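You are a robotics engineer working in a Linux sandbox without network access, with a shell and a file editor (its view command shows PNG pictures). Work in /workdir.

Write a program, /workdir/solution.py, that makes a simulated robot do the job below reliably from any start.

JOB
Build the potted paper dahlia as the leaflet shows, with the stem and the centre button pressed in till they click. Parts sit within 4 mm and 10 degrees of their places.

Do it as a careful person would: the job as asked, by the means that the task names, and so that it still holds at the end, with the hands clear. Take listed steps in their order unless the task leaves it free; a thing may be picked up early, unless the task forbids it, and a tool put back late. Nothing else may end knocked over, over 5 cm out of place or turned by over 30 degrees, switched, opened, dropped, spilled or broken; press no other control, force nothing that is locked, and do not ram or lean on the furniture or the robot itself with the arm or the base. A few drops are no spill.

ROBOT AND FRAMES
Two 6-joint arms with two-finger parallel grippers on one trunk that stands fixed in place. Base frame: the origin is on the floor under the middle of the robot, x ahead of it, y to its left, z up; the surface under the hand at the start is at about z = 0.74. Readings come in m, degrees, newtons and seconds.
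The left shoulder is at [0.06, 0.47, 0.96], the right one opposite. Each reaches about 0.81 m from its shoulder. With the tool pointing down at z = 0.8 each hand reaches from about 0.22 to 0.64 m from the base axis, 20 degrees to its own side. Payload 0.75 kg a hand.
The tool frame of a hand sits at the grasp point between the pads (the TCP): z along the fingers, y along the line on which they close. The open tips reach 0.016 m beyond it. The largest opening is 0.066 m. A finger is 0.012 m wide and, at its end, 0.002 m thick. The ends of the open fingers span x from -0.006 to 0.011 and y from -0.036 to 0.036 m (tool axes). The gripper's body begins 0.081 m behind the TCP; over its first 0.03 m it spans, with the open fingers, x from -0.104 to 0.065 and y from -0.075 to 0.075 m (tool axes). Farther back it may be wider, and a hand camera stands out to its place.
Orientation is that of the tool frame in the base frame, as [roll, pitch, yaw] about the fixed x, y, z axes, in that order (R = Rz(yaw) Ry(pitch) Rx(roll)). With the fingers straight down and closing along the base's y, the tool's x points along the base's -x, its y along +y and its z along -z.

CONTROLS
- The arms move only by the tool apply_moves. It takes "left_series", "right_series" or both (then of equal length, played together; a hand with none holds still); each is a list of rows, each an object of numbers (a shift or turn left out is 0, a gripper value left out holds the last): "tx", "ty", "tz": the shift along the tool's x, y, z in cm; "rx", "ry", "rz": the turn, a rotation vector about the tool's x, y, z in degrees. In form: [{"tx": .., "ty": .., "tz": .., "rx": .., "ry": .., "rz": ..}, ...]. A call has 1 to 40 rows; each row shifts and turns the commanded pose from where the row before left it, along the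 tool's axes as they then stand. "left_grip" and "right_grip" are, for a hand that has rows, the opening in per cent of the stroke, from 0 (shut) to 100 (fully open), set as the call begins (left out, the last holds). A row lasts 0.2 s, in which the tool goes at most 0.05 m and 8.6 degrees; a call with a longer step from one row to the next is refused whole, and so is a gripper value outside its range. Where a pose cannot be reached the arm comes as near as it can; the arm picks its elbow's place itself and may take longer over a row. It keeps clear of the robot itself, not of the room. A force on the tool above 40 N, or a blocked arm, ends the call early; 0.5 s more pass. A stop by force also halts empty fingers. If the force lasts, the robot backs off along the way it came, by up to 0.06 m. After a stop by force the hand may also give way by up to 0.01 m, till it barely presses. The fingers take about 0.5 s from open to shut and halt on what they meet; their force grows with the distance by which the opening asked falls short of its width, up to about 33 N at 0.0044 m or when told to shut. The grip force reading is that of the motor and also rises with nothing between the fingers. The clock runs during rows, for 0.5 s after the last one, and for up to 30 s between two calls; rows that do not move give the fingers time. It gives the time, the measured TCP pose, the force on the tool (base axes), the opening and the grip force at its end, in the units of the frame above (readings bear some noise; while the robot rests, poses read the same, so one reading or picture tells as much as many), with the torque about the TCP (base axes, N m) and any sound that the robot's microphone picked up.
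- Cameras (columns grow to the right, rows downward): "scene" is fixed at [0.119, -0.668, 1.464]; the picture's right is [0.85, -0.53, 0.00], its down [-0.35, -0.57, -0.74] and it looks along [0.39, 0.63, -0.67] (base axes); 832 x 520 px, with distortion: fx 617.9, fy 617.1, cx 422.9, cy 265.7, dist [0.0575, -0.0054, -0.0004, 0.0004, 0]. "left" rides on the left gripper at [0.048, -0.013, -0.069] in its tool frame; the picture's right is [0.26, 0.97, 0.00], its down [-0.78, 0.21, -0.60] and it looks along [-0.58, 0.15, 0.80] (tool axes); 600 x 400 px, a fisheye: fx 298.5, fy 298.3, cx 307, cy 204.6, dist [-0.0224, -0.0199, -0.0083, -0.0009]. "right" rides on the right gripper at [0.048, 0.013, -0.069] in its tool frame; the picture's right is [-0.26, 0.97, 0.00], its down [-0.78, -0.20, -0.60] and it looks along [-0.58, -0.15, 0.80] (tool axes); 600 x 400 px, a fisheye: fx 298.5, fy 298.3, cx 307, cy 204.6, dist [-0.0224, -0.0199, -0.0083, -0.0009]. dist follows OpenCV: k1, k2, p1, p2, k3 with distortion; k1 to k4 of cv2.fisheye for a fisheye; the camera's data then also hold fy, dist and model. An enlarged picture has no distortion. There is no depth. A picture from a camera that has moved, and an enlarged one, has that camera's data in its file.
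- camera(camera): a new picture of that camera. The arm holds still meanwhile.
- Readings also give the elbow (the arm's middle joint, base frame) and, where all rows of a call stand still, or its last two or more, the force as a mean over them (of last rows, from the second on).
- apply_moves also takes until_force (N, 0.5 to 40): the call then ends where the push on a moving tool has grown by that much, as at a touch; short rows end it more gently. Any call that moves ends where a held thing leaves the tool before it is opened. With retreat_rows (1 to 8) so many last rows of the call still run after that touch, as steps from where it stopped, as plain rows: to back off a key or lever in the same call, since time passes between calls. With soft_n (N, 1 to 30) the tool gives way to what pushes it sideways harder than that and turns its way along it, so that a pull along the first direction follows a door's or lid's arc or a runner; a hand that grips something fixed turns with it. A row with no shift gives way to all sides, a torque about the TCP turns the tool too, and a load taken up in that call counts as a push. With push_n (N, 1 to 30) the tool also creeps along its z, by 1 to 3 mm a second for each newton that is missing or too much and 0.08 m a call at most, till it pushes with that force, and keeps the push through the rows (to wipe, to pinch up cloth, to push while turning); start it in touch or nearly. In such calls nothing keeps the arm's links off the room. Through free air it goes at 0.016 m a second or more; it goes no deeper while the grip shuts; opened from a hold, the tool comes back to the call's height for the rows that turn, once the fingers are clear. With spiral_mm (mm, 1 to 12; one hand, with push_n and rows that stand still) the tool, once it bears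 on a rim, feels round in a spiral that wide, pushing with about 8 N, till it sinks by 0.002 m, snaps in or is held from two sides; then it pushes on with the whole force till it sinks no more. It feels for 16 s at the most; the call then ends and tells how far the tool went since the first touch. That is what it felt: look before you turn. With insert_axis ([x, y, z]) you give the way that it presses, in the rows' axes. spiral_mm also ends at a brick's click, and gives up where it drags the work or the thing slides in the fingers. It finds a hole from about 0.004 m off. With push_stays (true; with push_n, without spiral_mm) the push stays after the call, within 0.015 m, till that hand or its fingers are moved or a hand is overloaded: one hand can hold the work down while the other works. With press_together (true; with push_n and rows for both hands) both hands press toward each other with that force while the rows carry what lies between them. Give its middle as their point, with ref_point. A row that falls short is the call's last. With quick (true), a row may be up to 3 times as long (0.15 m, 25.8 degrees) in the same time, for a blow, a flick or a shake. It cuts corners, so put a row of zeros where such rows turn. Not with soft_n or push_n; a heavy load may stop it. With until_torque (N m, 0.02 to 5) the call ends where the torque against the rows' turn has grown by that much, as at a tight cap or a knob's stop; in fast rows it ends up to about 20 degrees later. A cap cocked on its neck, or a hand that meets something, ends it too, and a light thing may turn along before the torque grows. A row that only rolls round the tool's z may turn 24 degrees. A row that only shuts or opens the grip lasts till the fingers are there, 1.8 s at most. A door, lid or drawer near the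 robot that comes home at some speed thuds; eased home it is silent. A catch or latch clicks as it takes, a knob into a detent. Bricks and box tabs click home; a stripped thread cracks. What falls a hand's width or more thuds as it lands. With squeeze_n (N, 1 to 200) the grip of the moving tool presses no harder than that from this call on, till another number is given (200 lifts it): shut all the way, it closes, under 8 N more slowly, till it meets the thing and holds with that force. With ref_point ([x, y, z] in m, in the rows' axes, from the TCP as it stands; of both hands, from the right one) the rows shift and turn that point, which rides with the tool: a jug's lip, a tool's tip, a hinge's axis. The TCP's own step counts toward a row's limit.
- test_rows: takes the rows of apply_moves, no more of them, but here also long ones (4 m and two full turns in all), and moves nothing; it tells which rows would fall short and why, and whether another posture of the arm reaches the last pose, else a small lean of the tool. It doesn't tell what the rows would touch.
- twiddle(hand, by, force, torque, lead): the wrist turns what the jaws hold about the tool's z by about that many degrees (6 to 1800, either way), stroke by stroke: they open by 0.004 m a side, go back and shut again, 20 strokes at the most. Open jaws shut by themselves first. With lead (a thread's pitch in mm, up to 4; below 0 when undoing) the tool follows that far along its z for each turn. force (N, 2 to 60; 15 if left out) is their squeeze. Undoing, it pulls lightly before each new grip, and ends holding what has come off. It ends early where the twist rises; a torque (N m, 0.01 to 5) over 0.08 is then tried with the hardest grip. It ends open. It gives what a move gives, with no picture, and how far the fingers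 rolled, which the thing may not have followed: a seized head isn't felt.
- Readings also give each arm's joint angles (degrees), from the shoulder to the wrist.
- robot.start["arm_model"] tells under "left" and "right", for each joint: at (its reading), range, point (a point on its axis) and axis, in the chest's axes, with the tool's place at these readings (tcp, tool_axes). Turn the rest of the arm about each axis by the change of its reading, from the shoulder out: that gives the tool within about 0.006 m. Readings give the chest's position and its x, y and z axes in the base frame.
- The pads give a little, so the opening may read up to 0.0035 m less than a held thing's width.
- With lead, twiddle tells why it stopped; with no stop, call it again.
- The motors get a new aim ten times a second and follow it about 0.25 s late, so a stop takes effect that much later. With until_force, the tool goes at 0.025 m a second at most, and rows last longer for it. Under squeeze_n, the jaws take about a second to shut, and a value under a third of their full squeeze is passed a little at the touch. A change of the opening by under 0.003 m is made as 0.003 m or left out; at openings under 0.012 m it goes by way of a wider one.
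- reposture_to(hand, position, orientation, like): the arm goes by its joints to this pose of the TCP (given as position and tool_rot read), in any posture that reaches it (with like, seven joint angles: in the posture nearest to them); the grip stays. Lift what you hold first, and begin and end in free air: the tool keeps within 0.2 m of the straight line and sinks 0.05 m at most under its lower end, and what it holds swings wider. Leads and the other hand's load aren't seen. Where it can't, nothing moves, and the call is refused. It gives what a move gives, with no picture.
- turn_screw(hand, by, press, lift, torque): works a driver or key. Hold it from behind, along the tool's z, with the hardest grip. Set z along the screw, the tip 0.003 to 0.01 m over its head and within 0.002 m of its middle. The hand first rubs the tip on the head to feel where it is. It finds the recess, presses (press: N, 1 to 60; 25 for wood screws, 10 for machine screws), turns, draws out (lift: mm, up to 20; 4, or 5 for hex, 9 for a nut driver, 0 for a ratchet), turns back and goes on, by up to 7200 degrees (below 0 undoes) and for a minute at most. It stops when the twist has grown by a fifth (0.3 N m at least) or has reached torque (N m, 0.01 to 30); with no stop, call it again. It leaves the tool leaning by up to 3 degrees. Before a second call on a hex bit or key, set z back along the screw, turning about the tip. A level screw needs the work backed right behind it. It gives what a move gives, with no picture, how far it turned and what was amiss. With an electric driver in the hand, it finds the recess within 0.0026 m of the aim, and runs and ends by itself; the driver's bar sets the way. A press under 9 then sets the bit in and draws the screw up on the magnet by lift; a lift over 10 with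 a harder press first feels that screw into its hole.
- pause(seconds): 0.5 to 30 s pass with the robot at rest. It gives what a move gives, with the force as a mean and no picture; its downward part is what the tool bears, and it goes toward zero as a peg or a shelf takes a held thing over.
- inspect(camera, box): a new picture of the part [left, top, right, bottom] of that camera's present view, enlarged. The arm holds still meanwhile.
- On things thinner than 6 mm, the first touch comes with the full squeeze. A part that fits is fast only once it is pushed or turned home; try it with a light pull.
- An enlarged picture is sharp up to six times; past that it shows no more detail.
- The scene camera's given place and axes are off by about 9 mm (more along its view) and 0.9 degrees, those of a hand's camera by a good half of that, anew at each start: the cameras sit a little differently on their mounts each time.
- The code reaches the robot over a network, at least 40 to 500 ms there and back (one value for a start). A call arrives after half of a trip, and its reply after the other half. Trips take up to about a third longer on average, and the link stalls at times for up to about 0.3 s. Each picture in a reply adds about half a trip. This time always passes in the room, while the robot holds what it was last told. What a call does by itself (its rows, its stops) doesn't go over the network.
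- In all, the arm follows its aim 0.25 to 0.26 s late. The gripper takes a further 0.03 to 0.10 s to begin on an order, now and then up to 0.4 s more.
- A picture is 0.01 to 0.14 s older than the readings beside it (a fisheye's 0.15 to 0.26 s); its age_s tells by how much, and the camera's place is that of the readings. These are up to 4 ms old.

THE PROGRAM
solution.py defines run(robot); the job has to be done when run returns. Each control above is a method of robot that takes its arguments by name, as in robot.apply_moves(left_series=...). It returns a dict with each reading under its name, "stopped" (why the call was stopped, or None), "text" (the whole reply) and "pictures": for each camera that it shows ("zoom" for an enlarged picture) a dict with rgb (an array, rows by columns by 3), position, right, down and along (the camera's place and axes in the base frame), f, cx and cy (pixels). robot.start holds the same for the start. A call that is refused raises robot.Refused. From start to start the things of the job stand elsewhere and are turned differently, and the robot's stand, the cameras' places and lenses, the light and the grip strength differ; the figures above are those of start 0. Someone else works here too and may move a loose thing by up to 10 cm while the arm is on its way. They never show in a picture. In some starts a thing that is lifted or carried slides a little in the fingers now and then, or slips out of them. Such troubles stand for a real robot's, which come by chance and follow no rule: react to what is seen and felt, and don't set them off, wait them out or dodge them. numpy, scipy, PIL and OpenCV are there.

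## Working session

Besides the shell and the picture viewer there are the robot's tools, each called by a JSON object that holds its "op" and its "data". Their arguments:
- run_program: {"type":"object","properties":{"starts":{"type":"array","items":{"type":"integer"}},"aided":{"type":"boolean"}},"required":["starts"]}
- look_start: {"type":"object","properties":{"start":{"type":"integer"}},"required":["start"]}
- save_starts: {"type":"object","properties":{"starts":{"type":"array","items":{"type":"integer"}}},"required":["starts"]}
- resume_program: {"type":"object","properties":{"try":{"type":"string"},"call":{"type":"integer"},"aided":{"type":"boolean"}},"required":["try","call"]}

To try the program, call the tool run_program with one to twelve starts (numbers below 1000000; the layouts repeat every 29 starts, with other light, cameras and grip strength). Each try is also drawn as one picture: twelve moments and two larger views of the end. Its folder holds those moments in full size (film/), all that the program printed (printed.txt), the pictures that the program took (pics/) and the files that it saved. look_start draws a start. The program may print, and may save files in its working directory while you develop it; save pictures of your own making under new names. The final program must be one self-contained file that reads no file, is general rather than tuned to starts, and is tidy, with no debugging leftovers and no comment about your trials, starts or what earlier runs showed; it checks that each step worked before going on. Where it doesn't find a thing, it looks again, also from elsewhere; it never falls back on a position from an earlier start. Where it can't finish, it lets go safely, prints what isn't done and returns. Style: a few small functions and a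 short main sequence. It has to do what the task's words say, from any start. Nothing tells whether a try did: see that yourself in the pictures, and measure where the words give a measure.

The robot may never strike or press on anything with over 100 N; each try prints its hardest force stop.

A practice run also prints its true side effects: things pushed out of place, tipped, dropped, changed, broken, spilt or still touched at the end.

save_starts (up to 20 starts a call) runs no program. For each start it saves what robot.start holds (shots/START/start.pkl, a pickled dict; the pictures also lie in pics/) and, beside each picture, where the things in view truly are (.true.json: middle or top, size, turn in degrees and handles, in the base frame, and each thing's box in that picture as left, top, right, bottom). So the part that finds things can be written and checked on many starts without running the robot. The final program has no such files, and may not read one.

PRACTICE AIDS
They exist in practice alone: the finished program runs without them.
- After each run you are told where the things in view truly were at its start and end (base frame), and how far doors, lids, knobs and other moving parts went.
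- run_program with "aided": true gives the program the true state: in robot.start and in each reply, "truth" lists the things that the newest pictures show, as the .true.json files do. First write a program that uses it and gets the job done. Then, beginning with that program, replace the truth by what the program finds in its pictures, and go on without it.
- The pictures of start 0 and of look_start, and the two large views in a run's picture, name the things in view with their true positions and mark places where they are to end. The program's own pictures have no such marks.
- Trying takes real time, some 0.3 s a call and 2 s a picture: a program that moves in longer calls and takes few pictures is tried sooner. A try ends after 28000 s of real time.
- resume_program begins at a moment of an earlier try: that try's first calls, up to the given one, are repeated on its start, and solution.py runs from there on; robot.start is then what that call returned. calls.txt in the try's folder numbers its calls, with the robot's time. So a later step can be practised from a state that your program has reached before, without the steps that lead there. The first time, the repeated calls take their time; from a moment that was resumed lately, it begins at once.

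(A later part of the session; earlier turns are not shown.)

```bash
cd /workdir && ls src dev && wc -l src/*.py && cat dev/build.sh
```

```text
dev:
build.sh
cache_3317_1219.pkl
cache_3646_2037.pkl
cal010.pkl
camlib.py
colstat.py
common.py
data.py
dbg.py
e10.py
e11.py
e12.py
e13.py
e14.py
e15.py
e16.py
e17.py
e18.py
e19.py
e2.py
e20.py
e21.py
e22.py
e23.py
e24.py
e3.py
e4.py
e5.py
e6.py
e7.py
e8.py
e9.py
ed.py
end.py
fitmodel.py
gridview.py
kin.py
leafrect.py
lib.py
mksol.sh
obs.pkl
pnp.py
rec.sh
resume.py
save.py
show.sh
t1.py
t10.py
t11.py
t12.py
t13.py
t14.py
t15.py
t16.py
t17.py
t18.py
t19.py
t2.py
t20.py
t21.py
t22.py
t23.py
t24.py
t25.py
t26.py
t27.py
t28.py
t29.py
t3.py
t30.py
t31.py
t32.py
t33.py
t34.py
t35.py
t36.py
t37.py
t38.pkl
t38.py
t39.py
t4.py
t40.py
t41.py
t42.py
t43.py
t44.py
t5.py
t6.py
t7.py
t8.py
t9.py
v1.py

src:
00_head.py
05_kit.py
10_geometry.py
20_view.py
30_find.py
35_fine.py
37_fallen.py
40_arm.py
50_calibrate.py
60_plan.py
70_bench.py
80_steps.py
90_main.py
   16 src/00_head.py
   34 src/05_kit.py
   99 src/10_geometry.py
   67 src/20_view.py
  148 src/30_find.py
  101 src/35_fine.py
   96 src/37_fallen.py
  195 src/40_arm.py
   60 src/50_calibrate.py
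   94 src/60_plan.py
  259 src/70_bench.py
  403 src/80_steps.py
   52 src/90_main.py
 1624 total
#!/bin/bash
# usage: dev/build.sh [extra files...]  -> solution.py
cd /workdir; cat src/*.py "$@" > solution.py; python -m py_compile solution.py
```

```bash
cd /workdir && cat src/00_head.py src/05_kit.py src/10_geometry.py src/20_view.py
```

```text
"""Builds the potted paper dahlia.

Each hand works with its camera on top, so that it looks straight down past the fingertips.
The arms first calibrate themselves on the parts that lie on the table. Then the stem is planted,
the rings are taken by their hubs and threaded on in the leaflet's order and turn, and the button
is pressed on. Lengths are in metres and angles in degrees.
"""
from collections import Counter, namedtuple
from contextlib import suppress
from itertools import product

import cv2
import numpy as np
from scipy.optimize import least_squares
from scipy.spatial.transform import Rotation

# ---------------------------------------------------------------- the kit

TABLE = 0.74
PLASTER, SOIL = TABLE + 0.047, TABLE + 0.05  # the top of the pot's filling, and where the first layer rests
STEM_RADIUS, STEM_FLAT, STEM_LENGTH, STEM_DEPTH = 0.00395, 0.00243, 0.221, 0.0315
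STEM_TOP = PLASTER + STEM_LENGTH - STEM_DEPTH
BORE, BORE_MOUTH, POT_MOUTH = 0.0044, 0.005, 0.0059  # radii

# length, width: outline seen from above; rim: its height; hub: radius; pinch: height to grip at;
# tips: how many leaves or petals; turn: of a tip against the large leaves, as in the leaflet
Part = namedtuple("Part", "colour length width rim hub height pinch tips turn", defaults=(0, 0.0))
PARTS = {
    "pot": Part("white", 0.080, 0.080, 0.047, POT_MOUTH, 0.047, 0.0),
    "felt disc": Part("grey", 0.054, 0.054, 0.0055, 0.0268, 0.011, 0.002),
    "sleeve": Part("green", 0.012, 0.013, 0.010, 0.007, 0.020, 0.007),
    "large leaves": Part("green", 0.152, 0.039, 0.007, 0.008, 0.012, 0.004, 2, 0.0),
    "small leaves": Part("green", 0.109, 0.029, 0.007, 0.008, 0.012, 0.004, 2, 90.0),
    "calyx": Part("green", 0.044, 0.046, 0.007, 0.009, 0.012, 0.004, 5, 0.0),
    "crimson ring": Part("pink", 0.121, 0.120, 0.009, 0.009, 0.010, 0.002, 12, 0.0),
    "dark pink ring": Part("pink", 0.106, 0.104, 0.011, 0.009, 0.010, 0.0025, 12, 15.0),
    "rose pink ring": Part("pink", 0.092, 0.088, 0.014, 0.009, 0.010, 0.003, 10, 0.0),
    "coral ring": Part("coral", 0.078, 0.076, 0.015, 0.009, 0.010, 0.003, 10, 18.0),
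    "peach ring": Part("peach", 0.064, 0.062, 0.016, 0.009, 0.010, 0.0035, 8, 0.0),
    "cream ring": Part("cream", 0.050, 0.048, 0.016, 0.009, 0.010, 0.004, 8, 22.5),
    "stamen ring": Part("yellow", 0.022, 0.025, 0.007, 0.0109, 0.009, 0.0015),
    "button": Part("brown", 0.015, 0.016, 0.009, 0.009, 0.018, 0.006),
}
ORDER = ["felt disc", "sleeve", "large leaves", "sleeve", "small leaves", "sleeve", "calyx", "crimson ring", "dark pink ring",
         "rose pink ring", "coral ring", "peach ring", "cream ring", "stamen ring", "button"]
# the hubs' tones relative to the table's
TONES = {"felt disc": (0.0, -0.11, -0.9), "crimson ring": (1.0, -0.72, -1.2), "dark pink ring": (0.7, -0.58, -0.63),
         "rose pink ring": (0.38, -0.38, -0.27), "coral ring": (0.25, -0.05, -0.1), "peach ring": (0.06, -0.04, 0.12),
         "cream ring": (-0.06, -0.1, 0.1), "stamen ring": (0.07, 1.17, 0.0), "button": (0.22, 0.08, -0.8),
         **{name: (-0.3, 0.28, -0.4) for name, part in PARTS.items() if part.colour == "green"}}
# ---------------------------------------------------------------- geometry

SIDE = {"left": -1.0, "right": 1.0}
UPPER_ARM, ELBOW_OFFSET, FOREARM, HAND = 0.3, 0.06, 0.2996, 0.1997
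JOINT_LOW = np.array([-175, -104, 14, -175, 2, -175])
JOINT_HIGH = np.array([175, 71, 178, 175, 126, 175])
SLACK = np.array([5, 1.7, 10, 45, 14, 4])  # what a plan leaves free of these ranges
UP = np.array([0.0, 0.0, 1.0])
LEVEL = np.eye(3)


def frame(position=(0, 0, 0), rotation=None):
    pose = np.eye(4)
    pose[:3, 3] = position
    if rotation is not None:
        pose[:3, :3] = rotation
    return pose


def turn(vector):
    return Rotation.from_rotvec(vector, degrees=True).as_matrix()


def turn_of(rotation):
    return Rotation.from_matrix(rotation).as_rotvec(degrees=True)


def about_y(angle):
    c, s = np.cos(np.radians(angle)), np.sin(np.radians(angle))
    return np.array([[c, 0, s], [0, 1, 0], [-s, 0, c]])


def about_z(angle):
    c, s = np.cos(np.radians(angle)), np.sin(np.radians(angle))
    return np.array([[c, -s, 0], [s, c, 0], [0, 0, 1]])


def apply(pose, points):
    return np.asarray(points) @ pose[:3, :3].T + pose[:3, 3]


def raised(pose, height):
    return frame(height * UP) @ pose


def unit(vector):
    return vector / np.linalg.norm(vector, axis=-1, keepdims=True)


def bearing(vector):
    return np.degrees(np.arctan2(vector[1], vector[0]))


def heading(angle):
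    angle = np.radians(angle)
    return np.stack([np.cos(angle), np.sin(angle), 0 * angle], -1)


def wrap(angle, period=360.0):
    return (angle + period / 2) % period - period / 2


def apart(a, b):
    """Distance in plan view."""
    return np.linalg.norm(np.atleast_1d(a)[..., :2] - np.atleast_1d(b)[..., :2], axis=-1)


def hand_rotation(azimuth, tilt):
    """Fingers lean from straight down toward the azimuth and close level; the camera is on top."""
    return about_z(azimuth) @ about_y(180 - tilt) @ about_z(180)


def shoulder(hand):
    return np.array([0.06, -0.47 * SIDE[hand], 0.96])


def forward(hand, q):
    """Tool pose and elbow position of the nominal arm."""
    side = SIDE[hand]
    upper = about_z(side * q[0]) @ about_y(q[1])
    elbow = shoulder(hand) + upper @ (ELBOW_OFFSET, 0, UPPER_ARM)
    fore = upper @ about_y(q[2])
    tool = fore @ about_z(side * q[3]) @ about_y(q[4]) @ about_z(side * q[5])
    return frame(elbow + fore[:, 2] * FOREARM + tool[:, 2] * HAND, tool), elbow


def inverse(hand, pose):
    """Joint angles of the nominal arm for a tool pose; the elbow is straight if that is too far."""
    side = SIDE[hand]
    wrist = pose[:3, 3] - pose[:3, 2] * HAND - shoulder(hand)
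    upper, skew = np.hypot(UPPER_ARM, ELBOW_OFFSET), np.arctan2(ELBOW_OFFSET, UPPER_ARM)
    cosine = np.clip((wrist @ wrist - upper ** 2 - FOREARM ** 2) / (2 * upper * FOREARM), -1, 1)
    bend = np.arccos(cosine)
    lean = np.arctan2(np.hypot(*wrist[:2]), wrist[2]) - np.arctan2(FOREARM * np.sin(bend), upper + FOREARM * cosine)
    m = (about_z(bearing(wrist)) @ about_y(np.degrees(lean + bend))).T @ pose[:3, :3]
    return np.array([side * bearing(wrist), np.degrees(lean - skew), np.degrees(bend + skew), side * bearing(m[:, 2]),
                     np.degrees(np.arccos(np.clip(m[2, 2], -1, 1))), side * bearing((-m[2, 0], m[2, 1]))])


# ---------------------------------------------------------------- pictures

class View:
    """A picture with its camera's lens and pose, and the pose of the hand that took it."""

    def __init__(self, picture, pose=None, hand=None):
        self.rgb, self.hand = picture["rgb"], hand
        left, _, right = np.linalg.svd(np.array([picture["right"], picture["down"], picture["along"]]).T)
        self.pose = frame(picture["position"], left @ right) if pose is None else pose
        self.focal = np.array([picture["f"], picture.get("fy", picture["f"])])
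        self.middle = np.array([picture["cx"], picture["cy"]])
        self.fisheye = np.asarray(picture["dist"]) if picture.get("model") == "fisheye" else None

    @property
    def eye(self):
        return self.pose[:3, 3]

    def project(self, points):
        local = (np.asarray(points) - self.eye) @ self.pose[:3, :3]
        if self.fisheye is None:
            return local[..., :2] / np.maximum(local[..., 2:], 1e-6) * self.focal + self.middle
        radius = np.linalg.norm(local[..., :2], axis=-1, keepdims=True) + 1e-12
        angle = np.minimum(np.arctan2(radius, local[..., 2:]), 1.2)
        return local[..., :2] / radius * self._bent(angle) * self.focal + self.middle

    def ray(self, pixels):
        flat = (np.asarray(pixels, float) - self.middle) / self.focal
        radius = np.linalg.norm(flat, axis=-1, keepdims=True) + 1e-12
        angle = np.arctan(radius) if self.fisheye is None else radius.copy()
        for _ in range(0 if self.fisheye is None else 12):
            angle += radius - self._bent(angle)
        return np.concatenate([flat / radius * np.sin(angle), np.cos(angle)], -1) @ self.pose[:3, :3].T

    def sample(self, points):
        """Colours at a two-dimensional array of points; black outside the picture."""
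        pixels = self.project(points).astype(np.float32)
        return cv2.remap(self.rgb.astype(np.float32), pixels[..., 0], pixels[..., 1], cv2.INTER_LINEAR)

    def tone_at(self, points, blur=0.8):
        """Tones relative to the table's at a two-dimensional array of points."""
        return tones(cv2.GaussianBlur(self.sample(points), (0, 0), blur)) - wood_tone(tones(self.rgb[::3, ::3]))

    def _bent(self, angle):
        return angle * (1 + angle ** 2 * np.polyval(self.fisheye[::-1], angle ** 2))


def plan_grid(middle, reach, step, lean=LEVEL):
    """A grid of points round the middle; if it is level, rows run along y and columns along x."""
    offsets = np.arange(-round(reach / step), round(reach / step) + 1) * step
    return middle + offsets[:, None] * lean[:, 0] + offsets[:, None, None] * lean[:, 1]


def tones(rgb):
    """Logarithms of red over green, green over blue, and green."""
    logs = np.log(rgb + 4.0)
    return np.stack([logs[..., 0] - logs[..., 1], logs[..., 1] - logs[..., 2], logs[..., 1]], -1)


def wood_tone(tone):
    """The tone of the table, which is most of what is bright and yellowish."""
    flat = tone.reshape(-1, 3)
    flat = flat[(flat[:, 0] > 0) & (flat[:, 0] < 0.4) & (flat[:, 1] > 0.17) & (flat[:, 1] < 0.65) & (flat[:, 2] > 4.1)]
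    if len(flat) < 200:
        return np.array([0.18, 0.34, 5.15])
    return np.median(flat[flat[:, 2] > np.percentile(flat[:, 2], 85) - 0.6], axis=0)
```

```bash
cd /workdir && cat src/40_arm.py src/50_calibrate.py src/60_plan.py
```

```text
# ---------------------------------------------------------------- the arms

PINCH = np.array([-0.002, 0.0, 0.016])  # the fingertips' lowest corner, in tool axes
FULL_OPENING = 0.066
TRAVEL = 1.025  # the height for long moves
SAG = np.array([0.0, 0.95, 0.55, 0.0, 0.1, 0.0])  # how far the joints usually hang from their aims
FRICTION = np.array([0.15, 0.65, 0.45, 0.2, 0.25, 0.3])  # and how far they trail them on top of that
SOFTNESS = np.degrees(1 / np.array([100, 350, 305, 53, 90, 50]))  # degrees that they give for a newton metre


class Mishap(Exception):
    """A step did not work out."""


class Arm:
    """One arm with its calibration. Its poses are true poses of the tool's axes at the pinch point."""

    reply = None  # the newest readings, which hold both arms

    def __init__(self, robot, hand):
        self.robot, self.hand = robot, hand
        self.offsets, self.base, self.mount = np.zeros(6), np.eye(4), np.eye(4)
        Arm.reply = robot.start
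        self.aim, self.lag, self.drift = self.joints, SAG, np.zeros(3)
        self.focus = np.zeros(3)  # the point, in the hand's axes, that short moves steer
        self.origin = None  # the pose in which it took what it holds
        self.snaps = 0
        self.camera = np.linalg.inv(self.read_pose) @ View(robot.start["pictures"][hand]).pose

    def reading(self, name):
        return self.reply[f"{self.hand}_{name}"]

    @property
    def read_pose(self):
        return frame(self.reading("position"), Rotation.from_euler("xyz", self.reading("tool_rot"), degrees=True).as_matrix())

    @property
    def joints(self):
        return inverse(self.hand, self.read_pose)

    @property
    def pose(self):
        return self.pose_at(self.joints)

    def pose_at(self, joints):
        return self.base @ forward(self.hand, joints + self.offsets)[0] @ frame(PINCH)

    def camera_at(self, joints):
        return self.pose_at(joints) @ frame(-PINCH) @ self.mount @ self.camera

    def joints_for(self, pose):
        return inverse(self.hand, np.linalg.inv(self.base) @ pose @ frame(-PINCH)) - self.offsets

    def solve(self, pose, slack):
        """Joint readings for a pose; None if it is out of reach or within the slack of a joint's end."""
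        joints = self.joints_for(pose)
        return joints if np.all((joints > JOINT_LOW + slack) & (joints < JOINT_HIGH - slack)) else None

    def reach(self, pose):
        """Joint readings for a pose, or for one close by if it is just out of reach."""
        joints = np.clip(self.joints_for(pose), JOINT_LOW + 1.5, JOINT_HIGH - 0.5)
        if np.linalg.norm((self.pose_at(joints) - pose)[:3, 3]) > 0.03:
            raise Mishap(f"the {self.hand} arm does not reach there")
        return joints

    def above(self, pose, height):
        """The pose so much higher, with the hand leaning outward as far as it takes to keep the elbow bent."""
        for lean in np.arange(0, max(1, 53 - np.degrees(np.arccos(-pose[2, 2]))), 3):
            higher = frame(pose[:3, 3] + height * UP, turn(lean * unit(np.cross(pose[:3, 2], UP))) @ pose[:3, :3])
            if self.joints_for(higher)[2] > 21 + 50 * height:
                break
        return higher

    def play(self, aims, **options):
        """Sends the arm through joint aims, a row for each."""
        poses = [forward(self.hand, joints)[0] for joints in [self.aim, *aims]]
        steps = [np.linalg.inv(a) @ b for a, b in zip(poses, poses[1:])]
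        rows = [dict(zip(("tx", "ty", "tz", "rx", "ry", "rz"), np.r_[100 * s[:3, 3], turn_of(s[:3, :3])].tolist())) for s in steps]
        self.aim = aims[-1]
        for first in range(0, len(rows), 40):
            Arm.reply = self.robot.apply_moves(**{f"{self.hand}_series": rows[first:first + 40]}, **options)
            dbg_reply(self)
            self.snaps += "snap" in str(self.reply.get("heard"))
            if self.reply["stopped"]:
                self.reset(self.joints)
                raise Mishap(f"the {self.hand} arm was stopped")

    def path(self, joints, stride):
        """Aims on the way to a posture: straight in joint space, but with the shoulder keeping the hand from sinking."""
        for count in range(1, 200):
            aims = np.linspace(self.aim, joints, count + 1)
            places = np.array([forward(self.hand, q)[0][:3, 3] for q in aims])
            sinking = np.linspace(places[0, 2], places[-1, 2], count + 1) - places[:, 2]
            aims[:, 1] -= np.degrees(np.maximum(sinking, 0) / apart(places, shoulder(self.hand)))
            poses = [forward(self.hand, q)[0] for q in aims]
            if all(np.linalg.norm((b - a)[:3, 3]) < stride and np.trace(a[:3, :3].T @ b[:3, :3]) > 2.98 for a, b in zip(poses, poses[1:])):
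                return aims[1:]

    def reset(self, joints):
        """Goes to a posture by the robot's own means, after which the commanded pose is known again."""
        self.aim, self.lag, self.drift = joints - SAG, SAG, np.zeros(3)
        pose = forward(self.hand, self.aim)[0]
        angles = Rotation.from_matrix(pose[:3, :3]).as_euler("xyz", degrees=True)
        with suppress(self.robot.Refused):  # so close to the other arm, the next move has to make do without
            Arm.reply = self.robot.reposture_to(hand=self.hand, position=pose[:3, 3].tolist(), orientation=angles.tolist(),
                                                like=np.insert(self.aim, 2, 0.0).tolist())

    def swing(self, pose):
        """A long move through free air, slower with something in the hand."""
        joints = self.reach(pose)
        self.play([*self.path(joints - SAG, 0.045 if self.origin is None else 0.02), joints - SAG])
        self.reset(joints)

    def step(self, pose, push=0.0, shake=False):
        """A short move, with a downward push in newtons, that allows for the drift seen so far and learns from its miss.
        A shake of the wrist at its end brings the arm closer to its aim."""
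        joints = self.reach(frame(-self.drift) @ pose)
        levers = np.array([(self.pose_at(joints + nudge) - self.pose_at(joints))[2, 3] for nudge in 0.01 * np.eye(6)]) / np.radians(0.01)
        aims = self.path(joints - self.lag - push * levers * SOFTNESS, 0.02)
        self.play([*aims[:-1], *(aims[-1] + (0, 0, 0, 0, 0, roll) for roll in ((1.3, -1.3, 0) if shake else (0,)))])
        self.drift = self.drift + 0.3 * self.miss(pose)
        dbg_step(self, pose)

    def miss(self, pose):
        return apply(self.pose - pose, self.focus)

    def lead(self, start, end):
        """Has the aims run ahead of the joints by their friction, for moves in this direction."""
        self.lag = SAG - FRICTION * np.clip((self.reach(end) - self.reach(start)) / 0.3, -1, 1)

    def lower(self, pose, shake=False):
        """Comes straight down on a pose in ever shorter steps, unless it is held up; gives the miss."""
        height = (self.pose - pose)[2, 3]
        self.lead(raised(pose, 0.02), pose)
        while height > 0:
            height -= height if height < 0.0025 else np.clip(0.33 * height, 0.0017, 0.06)
            self.step(self.above(pose, height), shake=shake and height < 0.05)
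            if (self.pose - pose)[2, 3] > height + 0.014:
                break
        return self.miss(pose)

    def settle(self, pose):
        """Comes down on a pose and corrects until it misses it by little in plan view."""
        self.lower(pose, shake=True)
        for _ in range(4):
            if apart(self.miss(pose), (0, 0)) > 0.0007:
                self.step(pose, shake=True)

    def lift(self, pose, height):
        """Goes straight up from a pose, slowly at first."""
        self.lead(pose, raised(pose, 0.02))
        self.drift = self.drift * (0.35, 0.35, 0.0)  # most of it came from friction on the way down
        for rise in (0.004, 0.01, 0.02, 0.04, 0.08, 0.14, 0.2):
            if (self.pose - pose)[2, 3] < rise < 0.8 * height:
                self.step(self.above(pose, rise))
        self.step(self.above(pose, height))

    def press(self, travel):
        """Pushes straight down, harder and harder, until something snaps or the hand has sunk that far."""
        start, snaps = self.pose, self.snaps
        for push in np.arange(1.5, 29, 1.5):
            self.step(raised(start, (self.pose - start)[2, 3]), push)
            if self.snaps > snaps or (start - self.pose)[2, 3] > travel:
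                break
        self.drift[2] = 0.0
        self.step(raised(start, (self.pose - start)[2, 3]))

    def grip(self, opening, **options):
        self.play([self.aim] * 2, **{f"{self.hand}_grip": min(100.0, 100 * opening / FULL_OPENING)}, **options)

    def release(self, opening):
        """Opens the fingers and goes straight up."""
        pose, self.origin, self.focus = self.pose, None, np.zeros(3)
        self.grip(opening)
        self.lift(pose, TRAVEL - pose[2, 3])

    def joints_in(self, picture):
        return inverse(self.hand, View(picture).pose @ np.linalg.inv(self.camera))

    def view_of(self, picture):
        joints = self.joints_in(picture)
        return View(picture, self.camera_at(joints), self.pose_at(joints))

    def look(self):
        return self.view_of(self.robot.camera(camera=self.hand)["pictures"][self.hand])

    def zoom(self, point, reach):
        """An enlarged picture of the surroundings of a point."""
        view = View(self.robot.start["pictures"][self.hand], self.camera_at(self.joints))
        half = np.clip(reach / np.linalg.norm(point - view.eye) * view.focal[0], 50, 190)
        middle = np.clip(view.project(point), half, np.array(view.rgb.shape[1::-1]) - half)
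        box = np.r_[middle - half, middle + half].round().astype(int).tolist()
        return self.view_of(self.robot.inspect(camera=self.hand, box=box)["pictures"]["zoom"])


# ---------------------------------------------------------------- self-calibration

# likely errors of the joints' zeros, the arm's foot (shift, turn) and the camera's mount (shift, turn)
ERROR_SPREAD = np.repeat([1.0, 3.0, 0.008, 0.5, 0.004, 0.5], 3)
FINGERTIPS = np.array([[0.008, -0.0335, 0.016], [0.008, 0.0335, 0.016]])


def set_errors(arm, errors):
    errors = errors * ERROR_SPREAD
    foot = frame(shoulder(arm.hand))
    arm.offsets = errors[:6]
    arm.base = foot @ frame(errors[6:9], turn(errors[9:12])) @ np.linalg.inv(foot)
    arm.mount = frame(errors[12:15], turn(errors[15:18]))


def calibrate(arms, shots):
    """Adjusts the arms' errors until the pictures agree on where the parts lie; gives the misfit in pixels."""
    seen = [(index, s) for index, (arm, picture) in enumerate(shots) for s in sightings(arm.view_of(picture)) if s.whole and s.name != "sleeve"]
    names = sorted({s.name for _, s in seen})
    places = np.array([np.median([s.position for _, s in seen if s.name == name], axis=0) for name in names])
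    seen = [(index, s) for index, s in seen if apart(s.position, places[names.index(s.name)]) < 0.08]
    which_shot, which_place = np.array([(index, names.index(s.name)) for index, s in seen]).T
    rays = np.array([unit(s.position - s.view.eye) @ s.view.pose[:3, :3] for _, s in seen])
    postures = [(arm, arm.joints_in(picture)) for arm, picture in shots]
    tip_rays = [fingertip_rays(arm, [picture for owner, picture in shots if owner is arm]) for arm in arms]
    count = len(arms) * len(ERROR_SPREAD)

    def misfits(x):
        for arm, errors in zip(arms, np.split(x[:count], len(arms))):
            set_errors(arm, errors)
        poses = np.array([arm.camera_at(joints) for arm, joints in postures])[which_shot]
        points = places + np.pad(x[count:].reshape(-1, 2), ((0, 0), (0, 1))) * 0.01
        parts = np.einsum("ni,nij->nj", unit(points[which_place] - poses[:, :3, 3]), poses[:, :3, :3]) - rays
        tips = [unit(apply(np.linalg.inv(arm.mount @ arm.camera), FINGERTIPS)) - tip for arm, tip in zip(arms, tip_rays)]
        return 300 * np.vstack([parts, *tips])

    x = np.zeros(count + 2 * len(names))
    for scale in (10.0, 3.0, 1.2, 1.2):
        weights = 1 / np.hypot(1, np.linalg.norm(misfits(x), axis=1, keepdims=True) / scale)
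        x = least_squares(lambda y: np.r_[(misfits(y) * weights).ravel(), 0.6 * y[:count]], x, max_nfev=4).x
    dbg('calibration', np.median(np.linalg.norm(misfits(x), axis=1)))
    return np.median(np.linalg.norm(misfits(x), axis=1))


def fingertip_rays(arm, pictures):
    """Rays, in the camera's axes, to the upper corners of the open fingers, which alone stay dark in all pictures."""
    view = View(pictures[0], arm.camera)
    brightest = np.max([p["rgb"][..., 1] / np.percentile(p["rgb"][..., 1], 90) for p in pictures], axis=0).astype(np.float32)
    rays = []
    for tip in FINGERTIPS:
        middle = view.project(tip)
        outward = unit(view.project(tip + (0.001, -0.001 * np.sign(tip[1]) * 0.6, 0.001)) - middle)
        pixels = plan_grid(np.r_[middle, 0], 45, 0.25)[..., :2].astype(np.float32)
        patch = cv2.remap(brightest, pixels[..., 0], pixels[..., 1], cv2.INTER_CUBIC)
        finger = max(outlines(patch < 0.55, 3), key=cv2.contourArea)[:, 0]
        corner = finger[np.argsort(finger @ outward)[-5:]]
        rays.append(view.ray(pixels[corner[:, 1], corner[:, 0]].mean(axis=0)) @ arm.camera[:3, :3])
    return np.array(rays)


# ---------------------------------------------------------------- room for the hand

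# the hand as balls (x, y, z, radius) in tool axes: fingers, body, wrist and the two cameras
HAND_BALLS = np.array([(0, y * 0.024, -0.02, 0.014) for y in (-1, 1)] + [(0, y * 0.032, -0.055, 0.022) for y in (-1, 1)]
                      + [(0, y * 0.025, -0.1, 0.029) for y in (-2, -1, 0, 1, 2)] + [(0, 0, -0.15, 0.042), (0, 0, -0.2, 0.042)]
                      + [(-0.05, 0, -0.115, 0.024), (-0.09, -0.01, -0.117, 0.025), (-0.09, 0.01, -0.117, 0.025), (0.05, 0, -0.08, 0.027)])
DECK_FRONT, DECK_TOP = 0.181, 0.836  # the robot's own deck, which it keeps clear of
SKEWS = [sign * skew for skew in range(5, 93, 3) for sign in (1, -1)]
TIGHT = 10.0  # the strain of a stance in which the hand may brush something
Stance = namedtuple("Stance", "strain arm azimuth tilt lean")  # the angles are taken in the axes of a leaning part


def clearance(arm, joints, columns):
    """How far hand and forearm stay from upright columns (x, y, radius, top) when they come down to a posture."""
    read, elbow = forward(arm.hand, joints)
    balls = apply(read, HAND_BALLS[:, :3])
    if np.any(np.hypot(np.maximum(balls[:, 0] - DECK_FRONT, 0), np.maximum(balls[:, 2] - DECK_TOP, 0)) < HAND_BALLS[:, 3]):
        return -1.0
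    points = apply(arm.pose_at(joints), HAND_BALLS[:, :3] - PINCH)
    if np.any(points[4:, 2] - HAND_BALLS[4:, 3] < TABLE + 0.003):
        return -1.0
    points = np.vstack([points, np.linspace(points[10], elbow, 7)[1:]])
    beside = np.maximum(apart(points[:, None], columns[:, :3]) - columns[:, 2], 0)
    above = np.maximum(points[:, 2:] - columns[:, 3], 0)
    return np.min(np.hypot(beside, above) - np.r_[HAND_BALLS[:, 3], [0.042] * 6][:, None])


def at_travel(arm, pose):
    return arm.above(pose, TRAVEL - pose[2, 3])


def strain(arm, pose, columns, slack=SLACK):
    """How awkward it is to come straight down to a pose; infinite if the arm can't or has no room."""
    low, high = arm.solve(pose, slack), arm.solve(raised(pose, 0.05 if pose[2, 3] < SOIL + 0.1 else 1.01 - pose[2, 3]), slack)
    room = -1.0 if low is None or high is None else clearance(arm, low, columns)
    top = arm.solve(at_travel(arm, pose), 0.7 * slack + (0, 0, 35 * (TRAVEL - pose[2, 3]), 0, 0, 0)) if room > -0.003 else None
    if top is None or abs(low - top).max() > 100:
        return np.inf
    tight = TIGHT + (0.007 - room) * 600 if room < 0.007 else max(0, 0.025 - room) * 60
    return tight + max(0, 45 - min(low[2], high[2])) / 25 + max(0, 35 - min(low[4], high[4])) / 20


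def stances(arms, point, tilts, columns, lean=LEVEL):
    """The ways in which a hand can come straight down to a point, best first."""
    found = []
    for arm, tilt, skew in product(arms, tilts, SKEWS):
        stance = Stance(abs(abs(skew) - 28) / 80 + abs(abs(tilt) - 30) / 15, arm, bearing(point - shoulder(arm.hand)) + skew, tilt, lean)
        roll = abs(posed(stance, point)[2, 1])
        awkward = 3 * roll + strain(arm, posed(stance, point), columns) if roll < (0.1 if tilt < 0 else 0.6) else np.inf
        if awkward < np.inf:
            found.append(stance._replace(strain=stance.strain + awkward))
    return sorted(found, key=lambda stance: stance.strain)


def posed(stance, point):
    return frame(point, stance.lean @ hand_rotation(stance.azimuth, stance.tilt))


def skew_side(stance, point):
    """The wrist has to roll nearly a full turn to get from one side to the other."""
    return wrap(stance.azimuth - bearing(point - shoulder(stance.arm.hand))) > 0


def pinch_point(thing):
    if lying(thing):
        return np.r_[(middle_of(thing) + 0.002 * thing.lean[:, 2])[:2], TABLE + 0.004]
    return thing.position - (PARTS[thing.name].height - PARTS[thing.name].pinch) * thing.lean[:, 2]


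def period(part):
    """Turns by this much look alike, since the leaves, which count as the zero, are alike after half a turn."""
    return 360 / np.lcm(part.tips, 2)


def seat_height(layer):
    return SOIL + sum(PARTS[name].height for name in ORDER[:layer])


def last_layer(name):
    return len(ORDER) - 1 - ORDER[::-1].index(name)


def overlap(columns, others, margin):
    return np.any(apart(columns[:, None], others) < columns[:, 2:3] + others[:, 2] + margin)


def footprint(thing):
    """A part as upright columns."""
    part = PARTS[thing.name]
    spots = np.linspace(-0.5, 0.5, 7) * (part.length - part.width) if part.tips == 2 else [0.0]
    return np.array([[*(middle_of(thing) + spot * heading(thing.turn))[:2], part.width / 2 + 0.003, thing.position[2] + max(0, part.rim - part.height)]
                     for spot in spots])
```

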